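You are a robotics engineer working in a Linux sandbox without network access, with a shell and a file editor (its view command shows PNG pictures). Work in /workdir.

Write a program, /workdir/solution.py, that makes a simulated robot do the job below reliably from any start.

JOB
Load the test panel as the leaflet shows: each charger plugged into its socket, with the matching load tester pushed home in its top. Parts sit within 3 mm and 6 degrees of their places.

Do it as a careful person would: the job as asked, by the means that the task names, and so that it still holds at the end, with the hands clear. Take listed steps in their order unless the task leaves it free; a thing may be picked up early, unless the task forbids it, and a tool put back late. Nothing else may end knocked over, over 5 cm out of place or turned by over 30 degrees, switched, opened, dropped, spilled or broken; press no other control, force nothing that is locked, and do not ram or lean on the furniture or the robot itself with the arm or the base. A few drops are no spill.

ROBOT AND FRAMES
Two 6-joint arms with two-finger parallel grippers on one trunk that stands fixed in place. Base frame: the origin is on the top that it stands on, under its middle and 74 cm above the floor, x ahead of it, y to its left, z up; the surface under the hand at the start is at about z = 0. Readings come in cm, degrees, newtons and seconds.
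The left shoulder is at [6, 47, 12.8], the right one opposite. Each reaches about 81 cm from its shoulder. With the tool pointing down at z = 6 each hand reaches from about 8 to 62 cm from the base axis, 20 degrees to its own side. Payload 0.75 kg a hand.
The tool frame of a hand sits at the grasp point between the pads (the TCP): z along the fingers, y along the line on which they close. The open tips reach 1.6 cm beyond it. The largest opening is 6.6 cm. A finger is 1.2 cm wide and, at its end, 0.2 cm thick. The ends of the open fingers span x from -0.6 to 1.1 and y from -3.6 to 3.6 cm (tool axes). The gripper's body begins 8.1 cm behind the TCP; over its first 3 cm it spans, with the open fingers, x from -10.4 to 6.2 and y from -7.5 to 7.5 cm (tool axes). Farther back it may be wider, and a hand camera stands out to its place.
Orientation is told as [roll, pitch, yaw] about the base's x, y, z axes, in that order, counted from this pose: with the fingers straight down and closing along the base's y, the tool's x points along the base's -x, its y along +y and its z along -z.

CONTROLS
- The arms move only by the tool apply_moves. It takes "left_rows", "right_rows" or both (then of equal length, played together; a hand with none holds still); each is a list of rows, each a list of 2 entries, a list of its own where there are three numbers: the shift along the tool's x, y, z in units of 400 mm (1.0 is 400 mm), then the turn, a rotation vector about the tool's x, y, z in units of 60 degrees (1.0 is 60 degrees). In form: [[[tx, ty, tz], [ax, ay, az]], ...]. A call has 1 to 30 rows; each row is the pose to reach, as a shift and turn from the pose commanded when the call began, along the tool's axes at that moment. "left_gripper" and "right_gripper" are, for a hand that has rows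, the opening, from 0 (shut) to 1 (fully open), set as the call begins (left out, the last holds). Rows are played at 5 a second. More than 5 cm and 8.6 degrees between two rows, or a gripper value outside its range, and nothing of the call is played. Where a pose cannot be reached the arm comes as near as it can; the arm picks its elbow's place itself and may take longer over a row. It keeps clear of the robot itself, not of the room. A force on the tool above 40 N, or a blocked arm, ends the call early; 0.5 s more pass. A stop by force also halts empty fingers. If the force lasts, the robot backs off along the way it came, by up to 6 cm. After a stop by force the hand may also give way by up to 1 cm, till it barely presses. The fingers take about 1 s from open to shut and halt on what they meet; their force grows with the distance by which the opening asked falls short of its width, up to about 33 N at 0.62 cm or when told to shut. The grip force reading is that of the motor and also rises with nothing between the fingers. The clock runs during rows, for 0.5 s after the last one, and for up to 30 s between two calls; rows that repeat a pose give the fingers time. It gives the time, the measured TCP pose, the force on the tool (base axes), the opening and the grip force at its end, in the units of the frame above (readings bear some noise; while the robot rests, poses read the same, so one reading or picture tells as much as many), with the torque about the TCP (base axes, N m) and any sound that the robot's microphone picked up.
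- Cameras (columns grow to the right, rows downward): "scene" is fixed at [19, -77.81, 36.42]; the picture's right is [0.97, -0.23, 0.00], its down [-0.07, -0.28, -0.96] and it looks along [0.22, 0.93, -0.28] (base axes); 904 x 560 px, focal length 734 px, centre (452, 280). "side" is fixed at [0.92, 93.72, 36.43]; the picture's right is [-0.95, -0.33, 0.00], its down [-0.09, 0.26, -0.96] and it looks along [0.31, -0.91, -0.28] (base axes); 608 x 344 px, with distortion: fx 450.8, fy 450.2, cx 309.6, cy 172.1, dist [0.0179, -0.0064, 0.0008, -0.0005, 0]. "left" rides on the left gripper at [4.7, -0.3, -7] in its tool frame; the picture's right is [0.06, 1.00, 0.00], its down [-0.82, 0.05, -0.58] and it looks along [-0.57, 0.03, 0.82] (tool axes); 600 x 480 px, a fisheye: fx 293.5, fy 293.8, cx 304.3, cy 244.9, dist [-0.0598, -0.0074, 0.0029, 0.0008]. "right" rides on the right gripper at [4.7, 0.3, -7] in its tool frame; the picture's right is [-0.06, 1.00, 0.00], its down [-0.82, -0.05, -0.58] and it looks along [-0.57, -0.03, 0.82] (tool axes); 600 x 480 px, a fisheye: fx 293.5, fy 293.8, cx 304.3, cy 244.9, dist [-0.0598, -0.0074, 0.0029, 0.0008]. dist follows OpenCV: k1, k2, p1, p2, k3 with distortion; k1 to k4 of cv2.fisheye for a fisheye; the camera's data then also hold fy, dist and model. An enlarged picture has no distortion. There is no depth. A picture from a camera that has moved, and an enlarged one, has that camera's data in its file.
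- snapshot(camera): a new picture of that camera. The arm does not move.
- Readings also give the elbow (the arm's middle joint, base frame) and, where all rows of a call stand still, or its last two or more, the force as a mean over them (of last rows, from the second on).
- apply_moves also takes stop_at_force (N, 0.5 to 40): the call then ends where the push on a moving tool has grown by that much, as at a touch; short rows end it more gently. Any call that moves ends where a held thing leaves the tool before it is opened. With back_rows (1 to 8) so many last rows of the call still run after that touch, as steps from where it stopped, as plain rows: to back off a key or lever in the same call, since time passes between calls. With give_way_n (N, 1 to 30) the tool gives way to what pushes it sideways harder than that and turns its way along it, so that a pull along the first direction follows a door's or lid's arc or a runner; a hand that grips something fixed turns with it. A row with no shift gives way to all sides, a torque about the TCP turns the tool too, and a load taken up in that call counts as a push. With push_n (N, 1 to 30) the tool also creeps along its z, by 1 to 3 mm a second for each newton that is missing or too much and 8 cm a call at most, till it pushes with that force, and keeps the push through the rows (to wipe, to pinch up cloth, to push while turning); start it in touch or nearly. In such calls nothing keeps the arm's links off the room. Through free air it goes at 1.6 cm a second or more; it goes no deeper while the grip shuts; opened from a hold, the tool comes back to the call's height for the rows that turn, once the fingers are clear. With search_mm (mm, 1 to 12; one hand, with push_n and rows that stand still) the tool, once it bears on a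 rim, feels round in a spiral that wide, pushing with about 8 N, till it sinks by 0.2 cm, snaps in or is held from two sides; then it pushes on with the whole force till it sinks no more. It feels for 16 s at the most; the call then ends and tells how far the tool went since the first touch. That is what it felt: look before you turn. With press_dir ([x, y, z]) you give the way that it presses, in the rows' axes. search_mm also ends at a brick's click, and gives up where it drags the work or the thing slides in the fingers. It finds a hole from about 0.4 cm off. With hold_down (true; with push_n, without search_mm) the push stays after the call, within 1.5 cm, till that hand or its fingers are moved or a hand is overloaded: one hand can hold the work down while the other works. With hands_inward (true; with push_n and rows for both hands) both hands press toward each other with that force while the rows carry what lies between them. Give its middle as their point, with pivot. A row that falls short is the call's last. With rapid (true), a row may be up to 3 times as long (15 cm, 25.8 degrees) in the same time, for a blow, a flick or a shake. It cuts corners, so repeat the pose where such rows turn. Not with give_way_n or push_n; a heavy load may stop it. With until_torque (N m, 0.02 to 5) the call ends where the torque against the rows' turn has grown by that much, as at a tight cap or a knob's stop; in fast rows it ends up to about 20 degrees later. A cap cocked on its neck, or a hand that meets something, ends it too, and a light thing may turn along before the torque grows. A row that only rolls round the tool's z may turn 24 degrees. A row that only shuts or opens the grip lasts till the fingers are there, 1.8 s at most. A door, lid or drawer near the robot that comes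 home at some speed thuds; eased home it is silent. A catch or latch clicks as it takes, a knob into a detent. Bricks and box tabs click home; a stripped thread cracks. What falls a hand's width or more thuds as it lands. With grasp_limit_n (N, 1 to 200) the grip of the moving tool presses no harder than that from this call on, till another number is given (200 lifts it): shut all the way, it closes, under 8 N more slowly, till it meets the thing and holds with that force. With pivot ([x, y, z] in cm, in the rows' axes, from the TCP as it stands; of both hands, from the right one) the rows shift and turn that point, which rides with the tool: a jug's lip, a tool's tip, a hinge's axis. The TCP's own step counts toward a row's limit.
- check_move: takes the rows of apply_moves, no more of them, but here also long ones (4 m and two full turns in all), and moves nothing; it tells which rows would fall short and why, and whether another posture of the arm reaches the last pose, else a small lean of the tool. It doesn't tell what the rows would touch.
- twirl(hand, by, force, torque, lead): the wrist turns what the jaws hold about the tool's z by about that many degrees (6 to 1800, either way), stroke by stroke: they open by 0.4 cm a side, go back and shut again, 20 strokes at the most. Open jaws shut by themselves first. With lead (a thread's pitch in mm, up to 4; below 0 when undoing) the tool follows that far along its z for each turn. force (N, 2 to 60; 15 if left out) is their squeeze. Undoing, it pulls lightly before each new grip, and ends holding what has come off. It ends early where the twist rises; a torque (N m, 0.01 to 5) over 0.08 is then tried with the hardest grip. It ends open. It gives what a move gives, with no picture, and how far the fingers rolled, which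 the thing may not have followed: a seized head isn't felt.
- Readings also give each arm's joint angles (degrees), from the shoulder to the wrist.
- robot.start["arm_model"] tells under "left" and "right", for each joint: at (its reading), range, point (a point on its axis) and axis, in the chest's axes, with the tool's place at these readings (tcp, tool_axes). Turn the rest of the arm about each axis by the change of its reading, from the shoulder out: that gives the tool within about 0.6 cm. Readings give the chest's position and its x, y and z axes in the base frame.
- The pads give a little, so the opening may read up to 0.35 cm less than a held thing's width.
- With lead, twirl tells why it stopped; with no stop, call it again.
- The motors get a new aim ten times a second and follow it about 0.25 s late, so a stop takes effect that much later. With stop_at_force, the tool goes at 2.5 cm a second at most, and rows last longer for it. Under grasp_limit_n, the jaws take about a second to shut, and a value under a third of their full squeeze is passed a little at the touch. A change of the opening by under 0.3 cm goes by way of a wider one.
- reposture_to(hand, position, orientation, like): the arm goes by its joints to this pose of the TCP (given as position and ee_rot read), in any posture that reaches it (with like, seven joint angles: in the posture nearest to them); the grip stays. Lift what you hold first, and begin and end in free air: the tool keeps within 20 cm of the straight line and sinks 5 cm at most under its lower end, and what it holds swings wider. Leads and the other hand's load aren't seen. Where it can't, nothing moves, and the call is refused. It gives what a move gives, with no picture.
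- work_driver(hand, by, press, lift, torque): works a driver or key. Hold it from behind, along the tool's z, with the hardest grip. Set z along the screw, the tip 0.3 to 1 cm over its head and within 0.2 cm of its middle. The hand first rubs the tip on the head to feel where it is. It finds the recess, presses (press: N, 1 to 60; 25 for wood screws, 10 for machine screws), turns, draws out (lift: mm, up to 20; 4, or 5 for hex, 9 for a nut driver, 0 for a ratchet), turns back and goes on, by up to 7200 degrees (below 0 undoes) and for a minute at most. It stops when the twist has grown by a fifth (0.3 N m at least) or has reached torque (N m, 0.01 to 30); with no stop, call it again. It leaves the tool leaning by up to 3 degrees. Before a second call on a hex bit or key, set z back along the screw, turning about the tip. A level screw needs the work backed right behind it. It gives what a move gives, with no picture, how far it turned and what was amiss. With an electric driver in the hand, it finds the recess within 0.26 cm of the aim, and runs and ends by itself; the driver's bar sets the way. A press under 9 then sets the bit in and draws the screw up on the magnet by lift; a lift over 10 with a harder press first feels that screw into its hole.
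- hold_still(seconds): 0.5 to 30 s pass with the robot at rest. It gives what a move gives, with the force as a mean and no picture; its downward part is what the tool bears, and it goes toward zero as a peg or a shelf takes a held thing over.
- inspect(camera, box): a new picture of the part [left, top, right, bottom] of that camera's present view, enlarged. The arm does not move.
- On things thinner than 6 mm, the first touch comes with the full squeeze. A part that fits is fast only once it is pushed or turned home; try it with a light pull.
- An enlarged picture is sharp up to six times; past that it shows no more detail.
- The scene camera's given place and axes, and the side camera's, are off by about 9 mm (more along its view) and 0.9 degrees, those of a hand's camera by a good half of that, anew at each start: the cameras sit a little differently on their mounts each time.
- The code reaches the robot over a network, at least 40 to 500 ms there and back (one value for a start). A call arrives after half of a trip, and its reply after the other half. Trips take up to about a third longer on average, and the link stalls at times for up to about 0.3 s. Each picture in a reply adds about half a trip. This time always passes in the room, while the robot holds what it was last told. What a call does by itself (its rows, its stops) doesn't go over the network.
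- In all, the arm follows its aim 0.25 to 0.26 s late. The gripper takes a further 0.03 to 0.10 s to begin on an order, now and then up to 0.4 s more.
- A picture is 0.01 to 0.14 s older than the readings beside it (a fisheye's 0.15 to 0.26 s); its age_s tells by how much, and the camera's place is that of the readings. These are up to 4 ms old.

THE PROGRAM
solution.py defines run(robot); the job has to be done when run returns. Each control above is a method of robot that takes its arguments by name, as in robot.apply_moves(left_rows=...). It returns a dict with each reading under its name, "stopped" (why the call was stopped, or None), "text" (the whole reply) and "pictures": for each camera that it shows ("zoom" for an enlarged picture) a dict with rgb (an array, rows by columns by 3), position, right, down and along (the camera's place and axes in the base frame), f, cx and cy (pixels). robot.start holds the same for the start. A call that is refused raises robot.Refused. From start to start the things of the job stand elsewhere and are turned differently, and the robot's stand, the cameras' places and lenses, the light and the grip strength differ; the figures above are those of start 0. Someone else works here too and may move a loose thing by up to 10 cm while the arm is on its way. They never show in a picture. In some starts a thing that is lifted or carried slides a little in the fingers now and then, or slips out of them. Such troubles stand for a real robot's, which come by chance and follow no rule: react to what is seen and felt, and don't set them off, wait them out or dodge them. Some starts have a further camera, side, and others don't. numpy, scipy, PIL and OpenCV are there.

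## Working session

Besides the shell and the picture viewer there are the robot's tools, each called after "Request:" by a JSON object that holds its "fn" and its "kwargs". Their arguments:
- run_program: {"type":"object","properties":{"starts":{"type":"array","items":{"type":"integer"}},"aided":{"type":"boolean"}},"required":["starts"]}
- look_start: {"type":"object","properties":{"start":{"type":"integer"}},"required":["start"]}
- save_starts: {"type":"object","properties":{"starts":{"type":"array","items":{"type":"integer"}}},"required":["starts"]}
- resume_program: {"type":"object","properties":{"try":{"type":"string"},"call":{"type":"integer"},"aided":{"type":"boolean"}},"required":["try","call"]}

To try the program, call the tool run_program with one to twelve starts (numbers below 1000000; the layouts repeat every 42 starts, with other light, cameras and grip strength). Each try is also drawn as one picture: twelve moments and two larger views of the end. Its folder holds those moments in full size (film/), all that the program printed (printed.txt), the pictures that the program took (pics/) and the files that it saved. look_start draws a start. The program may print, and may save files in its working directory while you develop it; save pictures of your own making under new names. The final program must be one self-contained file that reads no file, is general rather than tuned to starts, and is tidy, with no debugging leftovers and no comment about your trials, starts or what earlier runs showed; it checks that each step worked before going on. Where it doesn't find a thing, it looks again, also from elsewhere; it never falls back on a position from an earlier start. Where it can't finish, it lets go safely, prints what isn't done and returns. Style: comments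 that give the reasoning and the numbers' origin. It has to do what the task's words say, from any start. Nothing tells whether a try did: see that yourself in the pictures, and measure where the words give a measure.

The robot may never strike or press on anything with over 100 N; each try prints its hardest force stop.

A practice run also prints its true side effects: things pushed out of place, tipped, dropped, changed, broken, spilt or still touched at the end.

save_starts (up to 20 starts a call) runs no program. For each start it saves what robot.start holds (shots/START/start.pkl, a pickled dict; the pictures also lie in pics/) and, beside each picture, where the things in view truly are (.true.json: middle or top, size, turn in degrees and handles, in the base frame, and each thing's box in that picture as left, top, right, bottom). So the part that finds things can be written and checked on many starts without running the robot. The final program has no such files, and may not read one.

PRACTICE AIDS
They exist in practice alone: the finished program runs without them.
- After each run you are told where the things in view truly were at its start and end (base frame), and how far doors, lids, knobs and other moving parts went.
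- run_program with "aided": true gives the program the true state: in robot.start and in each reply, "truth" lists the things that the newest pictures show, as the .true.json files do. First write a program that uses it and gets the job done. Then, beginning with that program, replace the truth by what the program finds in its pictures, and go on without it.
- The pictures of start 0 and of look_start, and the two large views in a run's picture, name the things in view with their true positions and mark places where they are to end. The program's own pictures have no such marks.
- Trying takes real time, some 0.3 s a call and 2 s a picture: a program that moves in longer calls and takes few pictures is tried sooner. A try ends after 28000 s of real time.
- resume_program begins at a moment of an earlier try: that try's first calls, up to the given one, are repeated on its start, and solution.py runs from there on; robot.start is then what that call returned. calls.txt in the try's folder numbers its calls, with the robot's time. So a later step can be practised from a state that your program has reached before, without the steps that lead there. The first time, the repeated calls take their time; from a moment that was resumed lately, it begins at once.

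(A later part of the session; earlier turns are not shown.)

View /workdir/pics/m0.png

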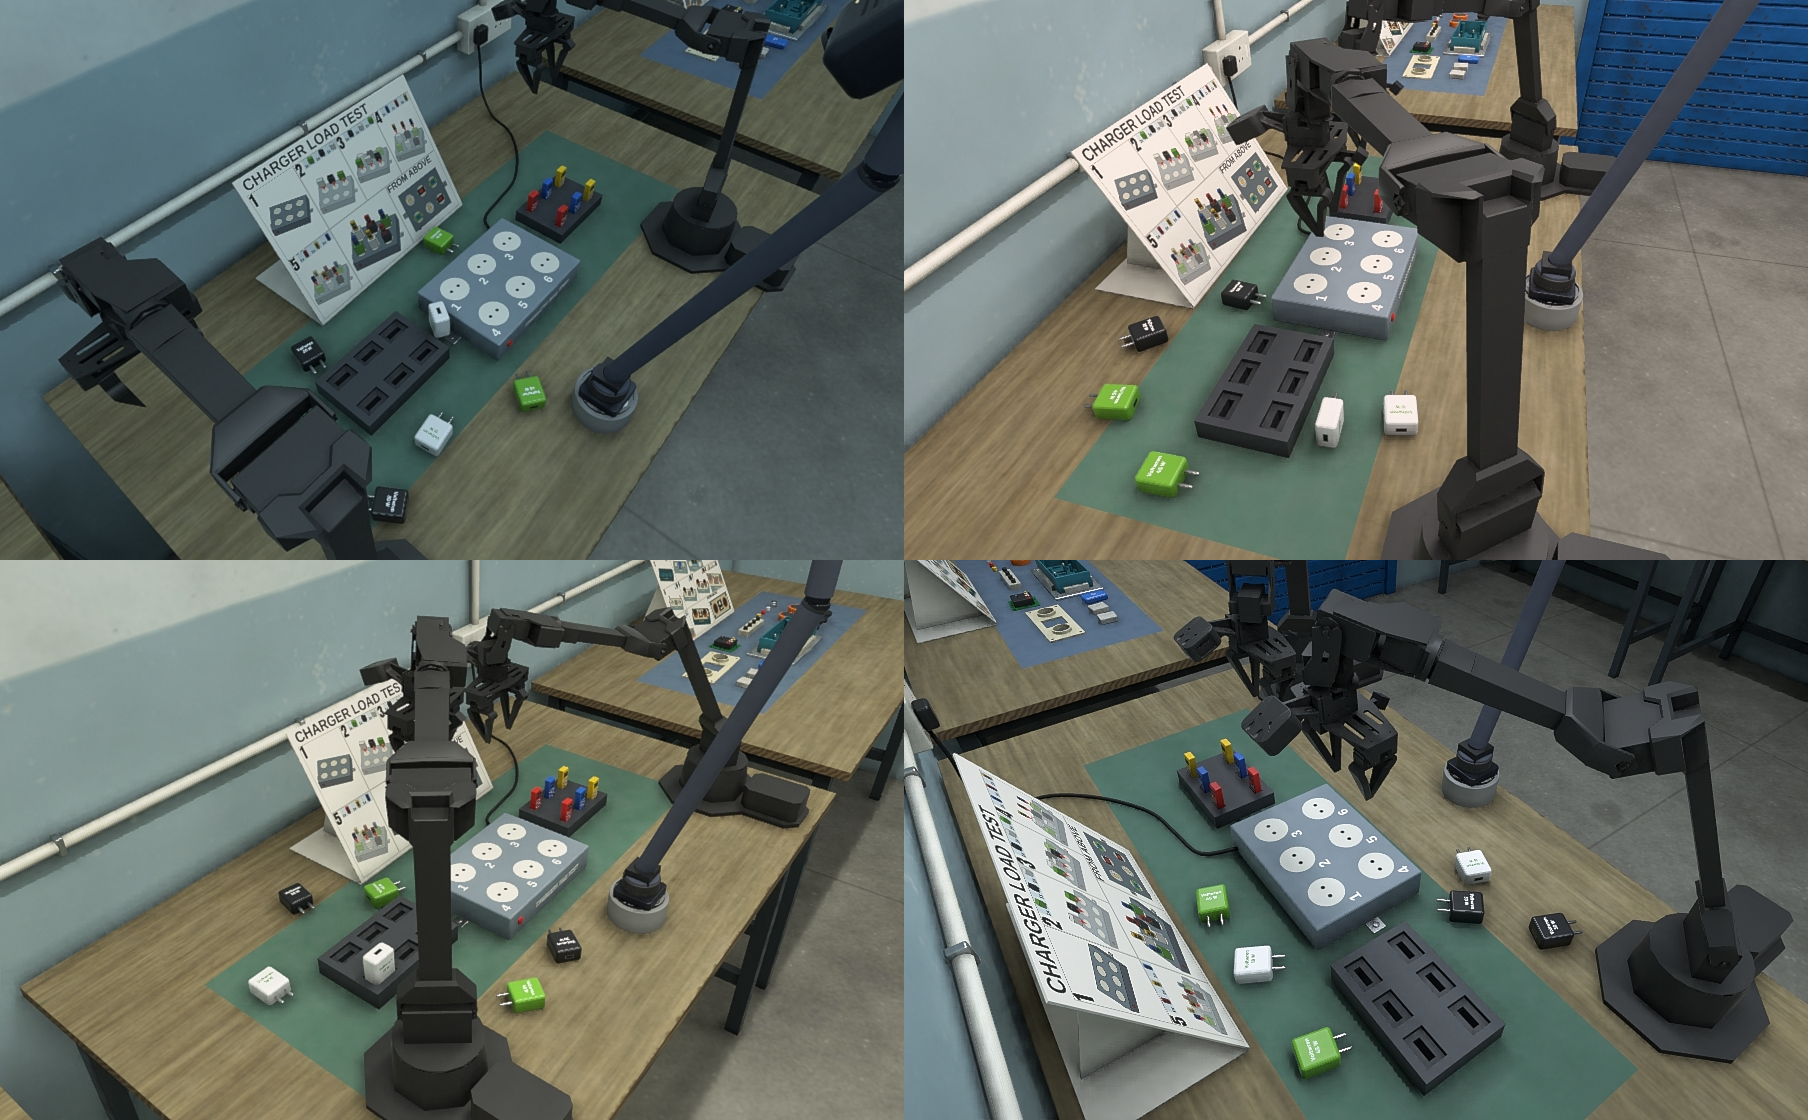

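View /workdir/pics/m1.png

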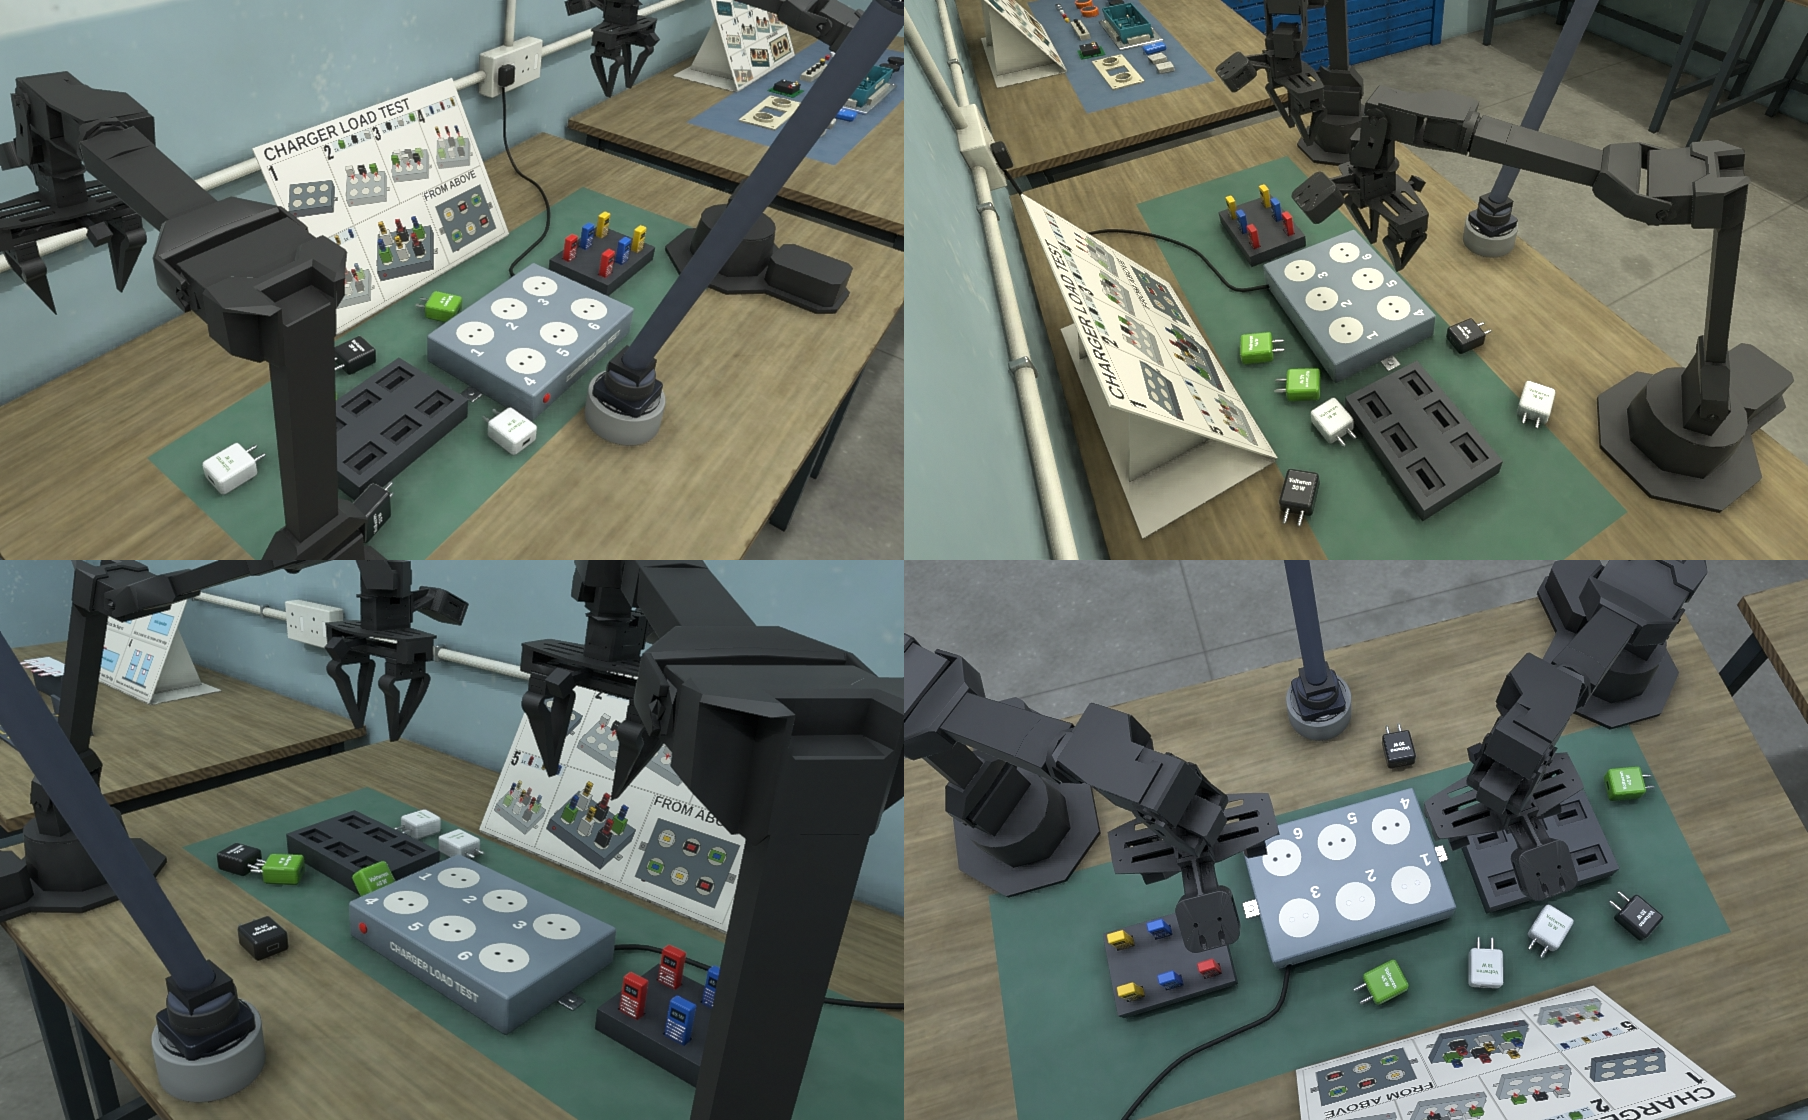

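```bash
cd /workdir; cat > solution.py <<'E'
import pickle, json
def run(robot):
    print(json.dumps(robot.start.get('truth'))[:6000])
    print([m for m in dir(robot) if not m.startswith('_')])
    r=robot.inspect(camera='scene', box=[450,0,780,290])
    print({k:(v if k!='rgb' else v.shape) for k,v in r['pictures']['zoom'].items()}, r['text'])
    r=robot.inspect(camera='scene', box=[190,260,350,340])
    r=robot.inspect(camera='scene', box=[570,320,740,480])
    r=robot.inspect(camera='scene', box=[260,130,480,300])
    r=robot.inspect(camera='left', box=[150,250,450,480])
    print({k:(v if k!='rgb' else v.shape) for k,v in r['pictures']['zoom'].items()}, r['text'])
E
```

```text
(no output)
```

Request:
{"fn": "run_program", "kwargs": {"starts": [1], "aided": true}}

```text
start 1: the program ran to its end; ended at 0 s after 5 calls; force stops 0; side effects: none; picture: runs/005_start1/film.png
truly, at the start (base frame, cm): white fast charger middle [21.3, 12.4, 1.4], turned 95.0 degrees; yellow load tester middle [40.6, -35.8, 3.8], turned -90.0 degrees; black fast charger middle [47.9, 23.8, 1.4], turned 153.0 degrees; red load tester middle [40.6, -25.2, 3.8], turned -90.0 degrees; green fast charger middle [14.0, 20.4, 1.4], turned 74.0 degrees; blue load tester middle [40.6, -30.5, 3.8], turned -90.0 degrees; green fast charger middle [48.5, -7.0, 1.4], turned -91.0 degrees; blue load tester middle [33.4, -30.5, 3.8], turned -90.0 degrees; white fast charger middle [37.2, 11.7, 3.0], turned 0.0 degrees; yellow load tester middle [33.4, -35.8, 3.8], turned -90.0 degrees; black fast charger middle [54.2, 33.7, 1.4], turned 61.0 degrees; red load tester middle [33.4, -25.2, 3.8], turned -90.0 degrees; leaflet middle [65.2, -0.1, 13.3], turned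 -93.0 degrees
truly, at the end (base frame, cm): white fast charger middle [21.3, 12.4, 1.4], turned 95.0 degrees; yellow load tester middle [40.6, -35.8, 3.8], turned -90.0 degrees; black fast charger middle [47.9, 23.8, 1.4], turned 153.0 degrees; red load tester middle [40.6, -25.2, 3.8], turned -90.0 degrees; green fast charger middle [14.0, 20.4, 1.4], turned 74.0 degrees; blue load tester middle [40.6, -30.5, 3.8], turned -90.0 degrees; green fast charger middle [48.5, -7.0, 1.4], turned -91.0 degrees; blue load tester middle [33.4, -30.5, 3.8], turned -90.0 degrees; white fast charger middle [37.2, 11.7, 3.0], turned 0.0 degrees; yellow load tester middle [33.4, -35.8, 3.8], turned -90.0 degrees; black fast charger middle [54.2, 33.7, 1.4], turned 61.0 degrees; red load tester middle [33.4, -25.2, 3.8], turned -90.0 degrees; leaflet middle [65.2, -0.1, 13.3], turned -93.0 degrees
[{"name": "white fast charger", "centre": [21.3, 12.4, 1.4], "size": [4.4, 2.8, 6.9], "yaw": 95.0, "tilt": 90, "foot_top_z": [0.0, 2.8]}, {"name": "yellow load tester", "centre": [40.6, -35.8, 3.8], "size": [2.2, 1.3, 6.1], "yaw": -90.0, "tilt": 0, "foot_top_z": [0.7, 6.8]}, {"name": "black fast charger", "centre": [47.9, 23.8, 1.4], "size": [4.4, 2.8, 6.9], "yaw": 153.0, "tilt": 90, "foot_top_z": [0.0, 2.8]}, {"name": "red load tester", "centre": [40.6, -25.2, 3.8], "size": [2.2, 1.3, 6.1], "yaw": -90.0, "tilt": 0, "foot_top_z": [0.7, 6.8]}, {"name": "green fast charger", "centre": [14.0, 20.4, 1.4], "size": [4.4, 2.8, 6.9], "yaw": 74.0, "tilt": 90, "foot_top_z": [0.0, 2.8]}, {"name": "blue load tester", "centre": [40.6, -30.5, 3.8], "size": [2.2, 1.3, 6.1], "yaw": -90.0, "tilt": 0, "foot_top_z": [0.7, 6.8]}, {"name": "green fast charger", "centre": [48.5, -7.0, 1.4], "size": [4.4, 2.8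, 6.9], "yaw": -91.0, "tilt": 90, "foot_top_z": [0.0, 2.8]}, {"name": "blue load tester", "centre": [33.4, -30.5, 3.8], "size": [2.2, 1.3, 6.1], "yaw": -90.0, "tilt": 0, "foot_top_z": [0.7, 6.8]}, {"name": "white fast charger", "centre": [37.2, 11.7, 3.0], "size": [4.4, 2.8, 6.9], "yaw": 0.0, "tilt": 29, "foot_top_z": [-0.7, 6.7]}, {"name": "yellow load tester", "centre": [33.4, -35.8, 3.8], "size": [2.2, 1.3, 6.1], "yaw": -90.0, "tilt": 0, "foot_top_z": [0.7, 6.8]}, {"name": "black fast charger", "centre": [54.2, 33.7, 1.4], "size": [4.4, 2.8, 6.9], "yaw": 61.0, "tilt": 90, "foot_top_z": [0.0, 2.8]}, {"name": "red load tester", "centre": [33.4, -25.2, 3.8], "size": [2.2, 1.3, 6.1], "yaw": -90.0, "tilt": 0, "foot_top_z": [0.7, 6.8]}, {"name": "leaflet", "centre": [65.2, -0.1, 13.3], "size": [42.0, 19.3, 26.5], "yaw": -93.0, "tilt": 0, "foot_top_z": [0.0, 26.5]}]
['Refused', 'start']
{'position': array([-15.92, -42.78,  82.24]), 'right': array([ 0.6587, -0.7524,  0.    ]), 'down': array([-0.5727, -0.5014, -0.6485]), 'along': array([ 0.488 ,  0.4272, -0.7612]), 'f': 1461.7, 'cx': 137.2, 'cy': 540.7, 'age_s': 0.021, 'rgb': (560, 904, 3)} 1.93 times; it has an f, cx and cy of its own
{'position': array([24.32,  1.35, 29.99]), 'right': array([-0.0568,  0.9983,  0.0112]), 'down': array([0.8198, 0.0402, 0.5712]), 'along': array([ 0.5699,  0.0416, -0.8207]), 'f': 345.1, 'cx': 312.6, 'cy': 58.9, 'age_s': 0.17, 'rgb': (600, 600, 3)} 1.18 times; it has an f, cx and cy of its own
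```

```bash
cd /workdir; ls -R runs/005_start1; cat runs/005_start1/calls.txt
```

```text
runs/005_start1:
calls.txt
film
film.png
pics
printed.txt
solution.py

runs/005_start1/film:
00_0s.png
01_0s.png
02_0s.png
03_0s.png
04_0s.png
05_0s.png
06_0s.png
07_0s.png
08_0s.png
09_0s.png
10_0s.png
11_0s.png

runs/005_start1/pics:
000_left.json
000_left.png
000_right.json
000_right.png
000_scene.json
000_scene.png
000_side.json
000_side.png
001_zoom.json
001_zoom.png
002_zoom.json
002_zoom.png
003_zoom.json
003_zoom.png
004_zoom.json
004_zoom.png
005_zoom.json
005_zoom.png
1 0.1 s inspect
2 0.2 s inspect
3 0.3 s inspect
4 0.3 s inspect
5 0.4 s inspect
```

```bash
cd /workdir; python3 - <<'E'
from PIL import Image
W=Image.new('RGB',(1808,1120))
for i in range(4):
    W.paste(Image.open(f'/workdir/runs/005_start1/pics/00{i+1}_zoom.png'),((i%2)*904,(i//2)*560))
W.save(f'/workdir/pics/m0.png')
E
```

```text
(no output)
```

View /workdir/pics/m0.png

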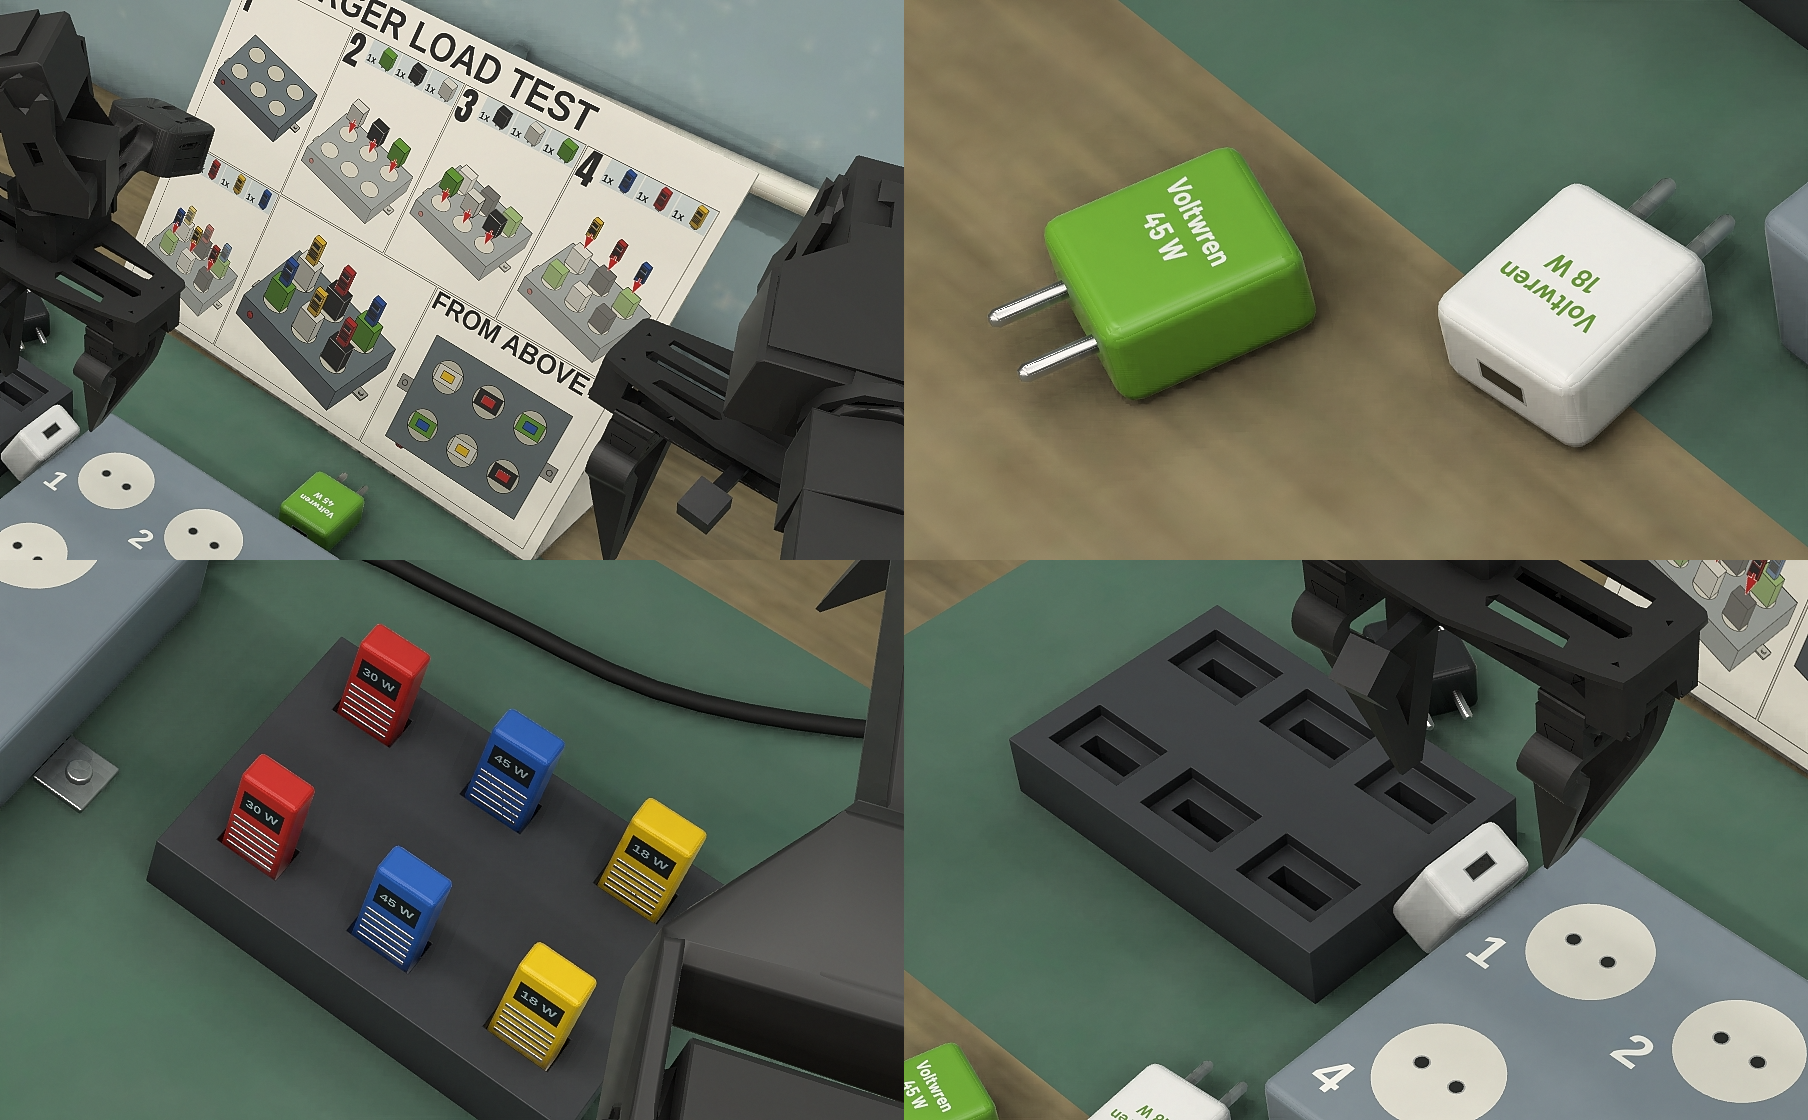

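View /workdir/runs/005_start1/film.png

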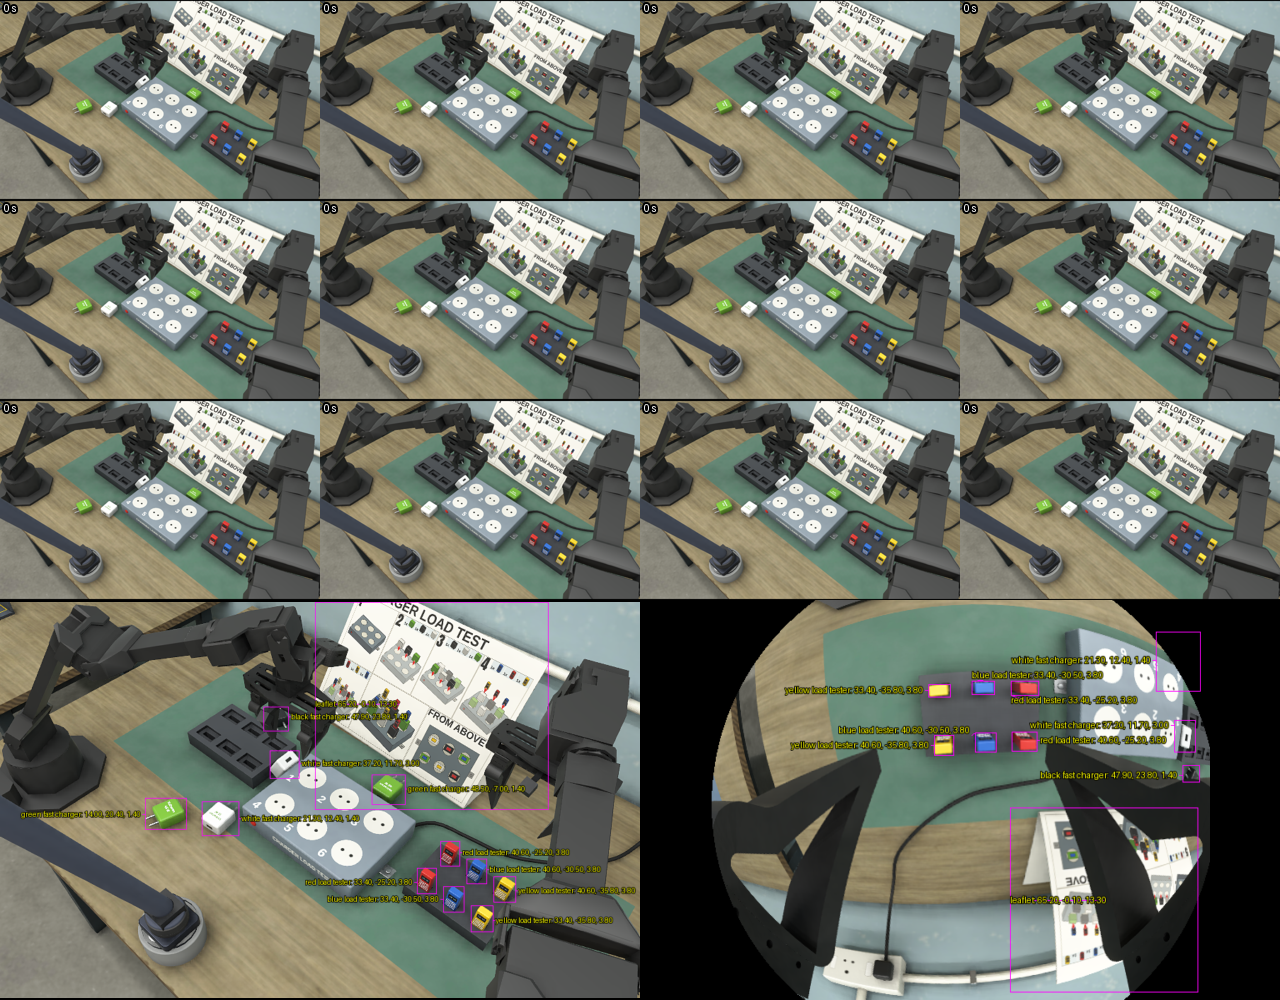

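```bash
mkdir -p /workdir/dev; cd /workdir; cat > dev/base.py <<'E'
import numpy as np, pickle, time
from scipy.spatial.transform import Rotation as Rot
R0=np.diag([-1.,1,-1])
def pose(R=np.eye(3),p=(0,0,0)):
    T=np.eye(4);T[:3,:3]=R;T[:3,3]=p;return T
def from_rpy(p,rpy): return pose(Rot.from_euler('xyz',rpy,degrees=True).as_matrix()@R0,p)
def inv(T): return pose(T[:3,:3].T,-T[:3,:3].T@T[:3,3])
def read(r,h): return from_rpy(r[h+'_position'],r[h+'_ee_rot'])
def rows_to(T0,T1,step=3.,ang=7.,hold=0):
    D=inv(T0)@T1; rv=Rot.from_matrix(D[:3,:3]).as_rotvec(degrees=True)
    n=int(max(1,np.ceil(np.linalg.norm(D[:3,3])/step),np.ceil(np.linalg.norm(rv)/ang)))
    rows=[[list(map(float,D[:3,3]*(i+1)/n/40)),list(map(float,rv*(i+1)/n/60))] for i in range(n)]
    return rows+[rows[-1]]*hold
def err(A,B):
    return (B[:3,3]-A[:3,3]).round(2), Rot.from_matrix(B[:3,:3]@A[:3,:3].T).as_rotvec(degrees=True).round(1)
E
cat > solution.py <<'E'
import sys,time; sys.path.insert(0,'/workdir/dev')
from base import *
import os
def run(robot):
    print(os.getcwd())
    r=robot.start; log=[r]
    cmd={h:read(r,h) for h in ('left','right')}
    def go(h,T,**k):
        t=time.time()
        r=robot.apply_moves(**{h+'_rows':rows_to(cmd[h],T)},**k); cmd[h]=T; log.append(r)
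        print(h,'t',r['time_s'],'wall %.1f'%(time.time()-t),err(T,read(r,h)),r[h+'_force'],list(r['pictures']),r['stopped'])
        return r
    r=go('right',from_rpy([30,-30,25],[0,0,0])); print(r['text']); print([k for k in r])
    r=go('left',from_rpy([36,22,22],[0,25,0]))
    r=go('left',from_rpy([36,5,15],[0,25,0]))
    r=go('left',from_rpy([38,3,12],[0,0,0]))
    r=robot.hold_still(seconds=1); print(err(cmd['left'],read(r,'left')))
    for d in ([.1,0,0],[.1,0,0],[.1,0,0],[-.1,0,0],[-.1,0,0],[-.1,0,0],[0,0,.2],[0,0,.2],[0,0,-.2],[0,0,-.2]):
        T=cmd['left'].copy();T[:3,3]+=d
        r=go('left',T)
    print(robot.check_move(left_rows=rows_to(cmd['left'],from_rpy([38,-30,12],[0,0,0]),step=15))['text'])
    t=time.time(); r=robot.snapshot(camera='left'); print(time.time()-t,r['text'],list(r))
    pickle.dump(log,open('log.pkl','wb'))
E
```

```text
(no output)
```

Request:
{"fn": "run_program", "kwargs": {"starts": [0], "aided": true}}

```text
start 0: the program ran to its end; ended at 17 s after 17 calls; force stops 0; side effects: none; picture: runs/006_start0/film.png
truly, at the start (base frame, cm): white fast charger middle [22.2, 26.7, 1.4], turned -155.0 degrees; yellow load tester middle [40.6, -30.8, 3.8], turned -90.0 degrees; black fast charger middle [50.6, 12.4, 1.4], turned 94.0 degrees; red load tester middle [40.6, -20.2, 3.8], turned -90.0 degrees; green fast charger middle [50.8, 32.0, 1.4], turned -20.0 degrees; blue load tester middle [40.6, -25.5, 3.8], turned -90.0 degrees; green fast charger middle [40.3, 48.0, 1.4], turned 68.0 degrees; blue load tester middle [33.4, -25.5, 3.8], turned -90.0 degrees; white fast charger middle [22.1, 40.2, 1.4], turned -31.0 degrees; yellow load tester middle [33.4, -30.8, 3.8], turned -90.0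 degrees; black fast charger middle [43.7, 16.0, 3.3], turned 179.0 degrees; red load tester middle [33.4, -20.2, 3.8], turned -90.0 degrees; leaflet middle [66.6, 1.6, 13.3], turned -89.0 degrees
truly, at the end (base frame, cm): white fast charger middle [22.2, 26.7, 1.4], turned -155.0 degrees; yellow load tester middle [40.6, -30.8, 3.8], turned -90.0 degrees; black fast charger middle [50.6, 12.4, 1.4], turned 94.0 degrees; red load tester middle [40.6, -20.2, 3.8], turned -90.0 degrees; green fast charger middle [50.8, 32.0, 1.4], turned -20.0 degrees; blue load tester middle [40.6, -25.5, 3.8], turned -90.0 degrees; green fast charger middle [40.3, 48.0, 1.4], turned 68.0 degrees; blue load tester middle [33.4, -25.5, 3.8], turned -90.0 degrees; white fast charger middle [22.1, 40.2, 1.4], turned -31.0 degrees; yellow load tester middle [33.4, -30.8, 3.8], turned -90.0 degrees; black fast charger middle [43.7, 16.0, 3.3], turned 179.0 degrees; red load tester middle [33.4, -20.2, 3.8], turned -90.0 degrees; leaflet middle [66.6, 1.6, 13.3], turned -89.0 degrees
41.57]
right_position: [29.97, -29.78, 24.84]
right_ee_rot: [0.1, 0.3, -0.1]
right_force: [1.1, 0.6, 1.3]
right_moment: [0.04, -0.07, -0.02]
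right_finger_gap: 6.6
right_gripper_force: 0.1
right_joint angles: [35.5, -11.9, 0.0, 99.2, 0.2, 93.0, 35.6]
right_elbow: [5.7, -47.18, 43.5]
right joints allow a turn about the tool's z of: [140.0, -210.0]
chest position: [0.01, 0.0, 12.82]
chest axes: [[1.0, 0.0, 0.0], [0.0, 1.0, 0.0], [0.0, 0.0, 1.0]]
['stopped', 'text', 'time_s', 'left_position', 'left_ee_rot', 'left_force', 'left_moment', 'left_finger_gap', 'left_gripper_force', 'left_joint angles', 'left_elbow', 'right_position', 'right_ee_rot', 'right_force', 'right_moment', 'right_finger_gap', 'right_gripper_force', 'right_joint angles', 'right_elbow', "right joints allow a turn about the tool's z of", 'chest position', 'chest axes', 'truth', 'pictures']
left t 3.7 wall 0.8 (array([-0.19,  0.02,  0.32]), array([-0.1, -0.4, -0.2])) [-3.6, 1.9, -1.6] [] None
left t 5.9 wall 1.1 (array([0.08, 0.02, 0.19]), array([ 0.2, -0.4,  0.1])) [-2.3, 1.8, -0.5] [] None
left t 7.3 wall 1.0 (array([ 0.2 , -0.09, -1.61]), array([ 1.4,  1.2, -0. ])) [3.9, -6.1, 0.3] [] None
(array([ 0.15,  0.04, -1.88]), array([ 1.7,  1.1, -0.1]))
left t 9.8 wall 0.4 (array([ 0.04,  0.05, -1.87]), array([ 1.7,  1.1, -0.1])) [1.9, -1.8, 0.1] [] None
left t 10.6 wall 0.4 (array([-0.05,  0.  , -1.76]), array([ 1.5,  0.9, -0.1])) [-2.0, 0.7, -1.2] [] None
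left t 11.4 wall 0.4 (array([-0.08, -0.06, -1.53]), array([ 1.4,  0.8, -0.2])) [-1.2, 1.5, -1.1] [] None
left t 12.2 wall 0.6 (array([-0.02, -0.02, -1.57]), array([ 1.4,  0.8, -0.2])) [3.5, -5.4, -0.1] [] None
left t 13.1 wall 0.5 (array([ 0.07, -0.01, -1.57]), array([ 1.4,  0.8, -0.2])) [3.2, -5.2, 1.5] [] None
left t 13.9 wall 0.4 (array([ 0.18,  0.01, -1.65]), array([ 1.5,  0.9, -0.2])) [4.6, -5.3, 0.9] [] None
left t 14.7 wall 0.4 (array([ 0.12,  0.07, -1.77]), array([ 1.7,  1. , -0.2])) [0.1, 0.7, -1.6] [] None
left t 15.5 wall 0.4 (array([ 0.09,  0.1 , -1.86]), array([ 1.7,  1.1, -0.2])) [-0.3, 0.9, -2.4] [] None
left t 16.3 wall 0.6 (array([ 0.1 ,  0.09, -1.62]), array([ 1.7,  1. , -0.2])) [2.2, -3.4, 0.7] [] None
left t 17.1 wall 0.4 (array([ 0.08, -0.02, -1.55]), array([ 1.5,  0.9, -0.3])) [3.5, -4.9, 0.9] [] None
left hand would fall short: row 1, 2, 3 (row 1: the arm is stretched; short by 7.4 cm and 0.0 degrees; no clear posture reaches the last pose from here)
1.1098873615264893 taken ['stopped', 'text', 'taken', 'truth', 'pictures']
```

```bash
cd /workdir; cat > solution.py <<'E'
import sys,time; sys.path.insert(0,'/workdir/dev')
from base import *
import os
def run(robot):
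    r=robot.start; log=[]
    cmd={h:read(r,h) for h in ('left','right')}
    def go(h,T,**k):
        r=robot.apply_moves(**{h+'_rows':rows_to(cmd[h],T,hold=2)},**k); cmd[h]=T
        print(h,err(T,read(r,h)),r['stopped'])
        return r
    def snap(h,r,boxes=()):
        s=robot.snapshot(camera=h); log.append((h,r,s['pictures'][h],s['truth']))
        for b in boxes:
            s=robot.inspect(camera=h,box=b); log.append((h,r,s['pictures']['zoom'],None)); print(s['text'],s['pictures']['zoom']['rgb'].shape)
    r=go('left',from_rpy([38,30,24],[0,20,0])); snap('left',r)
    r=go('right',from_rpy([36,-12,20],[0,30,0])); snap('right',r,[[150,100,450,340]])
    r=go('right',from_rpy([34,-2,14],[0,30,0])); snap('right',r,[[150,100,450,340],[250,190,350,270]])
    r=go('right',from_rpy([32,-4,12],[0,0,0])); snap('right',r)
    r=go('right',from_rpy([32,-15,14],[0,0,0])); snap('right',r)
    r=go('right',from_rpy([33,-25,12],[0,0,0])); snap('right',r,[[200,100,400,300]])
    r=go('right',from_rpy([33,-20,15],[0,0,60])); snap('right',r)
    r=go('right',from_rpy([36,-18,15],[0,0,-60])); snap('right',r)
    r=go('right',from_rpy([30,-5,15],[0,-30,0])); snap('right',r)
    r=go('right',from_rpy([40,-10,22],[0,-30,0])); snap('right',r)
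    r=go('right',from_rpy([30,-35,25],[0,0,0]),right_gripper=0); snap('right',r,[[200,150,400,350]])
    r=go('left',from_rpy([36,26,14],[0,30,0])); snap('left',r,[[150,100,450,340]])
    r=go('left',from_rpy([36,14,16],[0,0,0])); snap('left',r)
    r=go('left',from_rpy([36,16,16],[0,0,-70])); snap('left',r)
    r=go('left',from_rpy([23,27,14],[0,0,-60])); snap('left',r)
    r=go('left',from_rpy([23,27,7],[0,0,-60])); snap('left',r,[[200,100,400,300]])
    r=go('left',from_rpy([23,27,20],[0,0,0]))
    r=go('left',from_rpy([46,14,14],[0,0,0])); snap('left',r,[[200,100,400,300]])
    pickle.dump(log,open('log.pkl','wb'))
E
```

```text
(no output)
```

Request:
{"fn": "run_program", "kwargs": {"starts": [0], "aided": true}}

```text
start 0: the program ran to its end; ended at 47 s after 43 calls; force stops 0; side effects: none; picture: runs/007_start0/film.png
truly, at the start (base frame, cm): white fast charger middle [22.2, 26.7, 1.4], turned -155.0 degrees; yellow load tester middle [40.6, -30.8, 3.8], turned -90.0 degrees; black fast charger middle [50.6, 12.4, 1.4], turned 94.0 degrees; red load tester middle [40.6, -20.2, 3.8], turned -90.0 degrees; green fast charger middle [50.8, 32.0, 1.4], turned -20.0 degrees; blue load tester middle [40.6, -25.5, 3.8], turned -90.0 degrees; green fast charger middle [40.3, 48.0, 1.4], turned 68.0 degrees; blue load tester middle [33.4, -25.5, 3.8], turned -90.0 degrees; white fast charger middle [22.1, 40.2, 1.4], turned -31.0 degrees; yellow load tester middle [33.4, -30.8, 3.8], turned -90.0 degrees; black fast charger middle [43.7, 16.0, 3.3], turned 179.0 degrees; red load tester middle [33.4, -20.2, 3.8], turned -90.0 degrees; leaflet middle [66.6, 1.6, 13.3], turned -89.0 degrees
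truly, at the end (base frame, cm): white fast charger middle [22.2, 26.7, 1.4], turned -155.0 degrees; yellow load tester middle [40.6, -30.8, 3.8], turned -90.0 degrees; black fast charger middle [50.6, 12.4, 1.4], turned 94.0 degrees; red load tester middle [40.6, -20.2, 3.8], turned -90.0 degrees; green fast charger middle [50.8, 32.0, 1.4], turned -20.0 degrees; blue load tester middle [40.6, -25.5, 3.8], turned -90.0 degrees; green fast charger middle [40.3, 48.0, 1.4], turned 68.0 degrees; blue load tester middle [33.4, -25.5, 3.8], turned -90.0 degrees; white fast charger middle [22.1, 40.2, 1.4], turned -31.0 degrees; yellow load tester middle [33.4, -30.8, 3.8], turned -90.0 degrees; black fast charger middle [43.7, 16.0, 3.3], turned 179.0 degrees; red load tester middle [33.4, -20.2, 3.8], turned -90.0 degrees; leaflet middle [66.6, 1.6, 13.3], turned -89.0 degrees
left (array([-0.25,  0.15,  0.03]), array([-0.2, -0.5,  0.2])) None
right (array([-0.1 , -0.07,  0.41]), array([ 0.3, -0.4,  0. ])) None
1.57 times; it has an f, cx and cy of its own (600, 600, 3)
right (array([ 0.5 , -2.48,  2.15]), array([ 1.1, -1.2, -0.1])) None
1.57 times; it has an f, cx and cy of its own (600, 600, 3)
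5.85 times; it has an f, cx and cy of its own (600, 600, 3)
right (array([ 0.47, -2.48,  0.05]), array([-1.1,  0.9,  0.1])) None
right (array([ 0.41, -2.4 ,  0.97]), array([-0.6,  0.8,  0.1])) None
right (array([ 0.5 , -2.32,  0.98]), array([-0.1,  0.9,  0.1])) None
2.55 times; it has an f, cx and cy of its own (600, 600, 3)
right (array([ 0.22, -2.58,  1.47]), array([ 0.7, -0.3, -0.5])) None
right (array([ 0.01, -2.47,  1.63]), array([ 0.5, -0.3,  0.4])) None
right (array([ 0.42, -2.66,  1.4 ]), array([ 0.1, -0.3, -0.7])) None
right (array([ 0.05, -2.2 ,  0.35]), array([-0.8,  0.4, -0.2])) None
right (array([ 0.69, -2.26,  1.13]), array([ 0.5,  0.1, -0.1])) None
2.70 times; it has an f, cx and cy of its own (600, 600, 3)
left (array([0.05, 0.3 , 0.65]), array([-0.5, -0.9,  0.1])) None
1.57 times; it has an f, cx and cy of its own (600, 600, 3)
left (array([-0.05,  0.23, -1.08]), array([1.2, 1.3, 0.2])) None
left (array([ 0.07, -0.16, -0.98]), array([1. , 0.8, 0.2])) None
left (array([ 0.12, -0.08, -0.25]), array([ 0.7,  0.3, -0.1])) None
left (array([ 0.06, -0.03,  0.38]), array([-0.7, -0.8, -0.1])) None
2.55 times; it has an f, cx and cy of its own (600, 600, 3)
left (array([-0.15, -0.06, -0.57]), array([ 0.7,  0.5, -0.3])) None
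left (array([-0.36,  0.17,  0.31]), array([-0.3, -0.1, -0.1])) None
2.55 times; it has an f, cx and cy of its own (600, 600, 3)
```

```bash
cd /workdir; cat > dev/mont.py <<'E'
import sys
from PIL import Image, ImageDraw
def mont(ims,out,cols=3,labels=None,scale=1):
    ims=[Image.fromarray(i) if not hasattr(i,'save') else i for i in ims]
    if scale!=1: ims=[i.resize((int(i.width*scale),int(i.height*scale)),Image.LANCZOS) for i in ims]
    w=max(i.width for i in ims);h=max(i.height for i in ims)
    W=Image.new('RGB',(w*min(cols,len(ims)),h*((len(ims)+cols-1)//cols)))
    for k,i in enumerate(ims):
        W.paste(i,((k%cols)*w,(k//cols)*h))
        ImageDraw.Draw(W).text(((k%cols)*w+3,(k//cols)*h+3),str(labels[k] if labels else k),fill=(255,255,0))
    W.save(out)
if __name__=='__main__':
    mont([Image.open(f).convert('RGB') for f in sys.argv[4:]],sys.argv[1],int(sys.argv[2]),[f.split('/')[-1] for f in sys.argv[4:]],float(sys.argv[3]))
E
python3 - <<'E'
import sys,pickle; sys.path.insert(0,'dev')
from mont import *
L=pickle.load(open('runs/007_start0/log.pkl','rb'))
print(len(L))
ids=[3,4,5,8,9,15,17,22,24]
mont([L[i][2]['rgb'] for i in ids],'pics/m0.png',3,ids)
E
```

```text
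25
```

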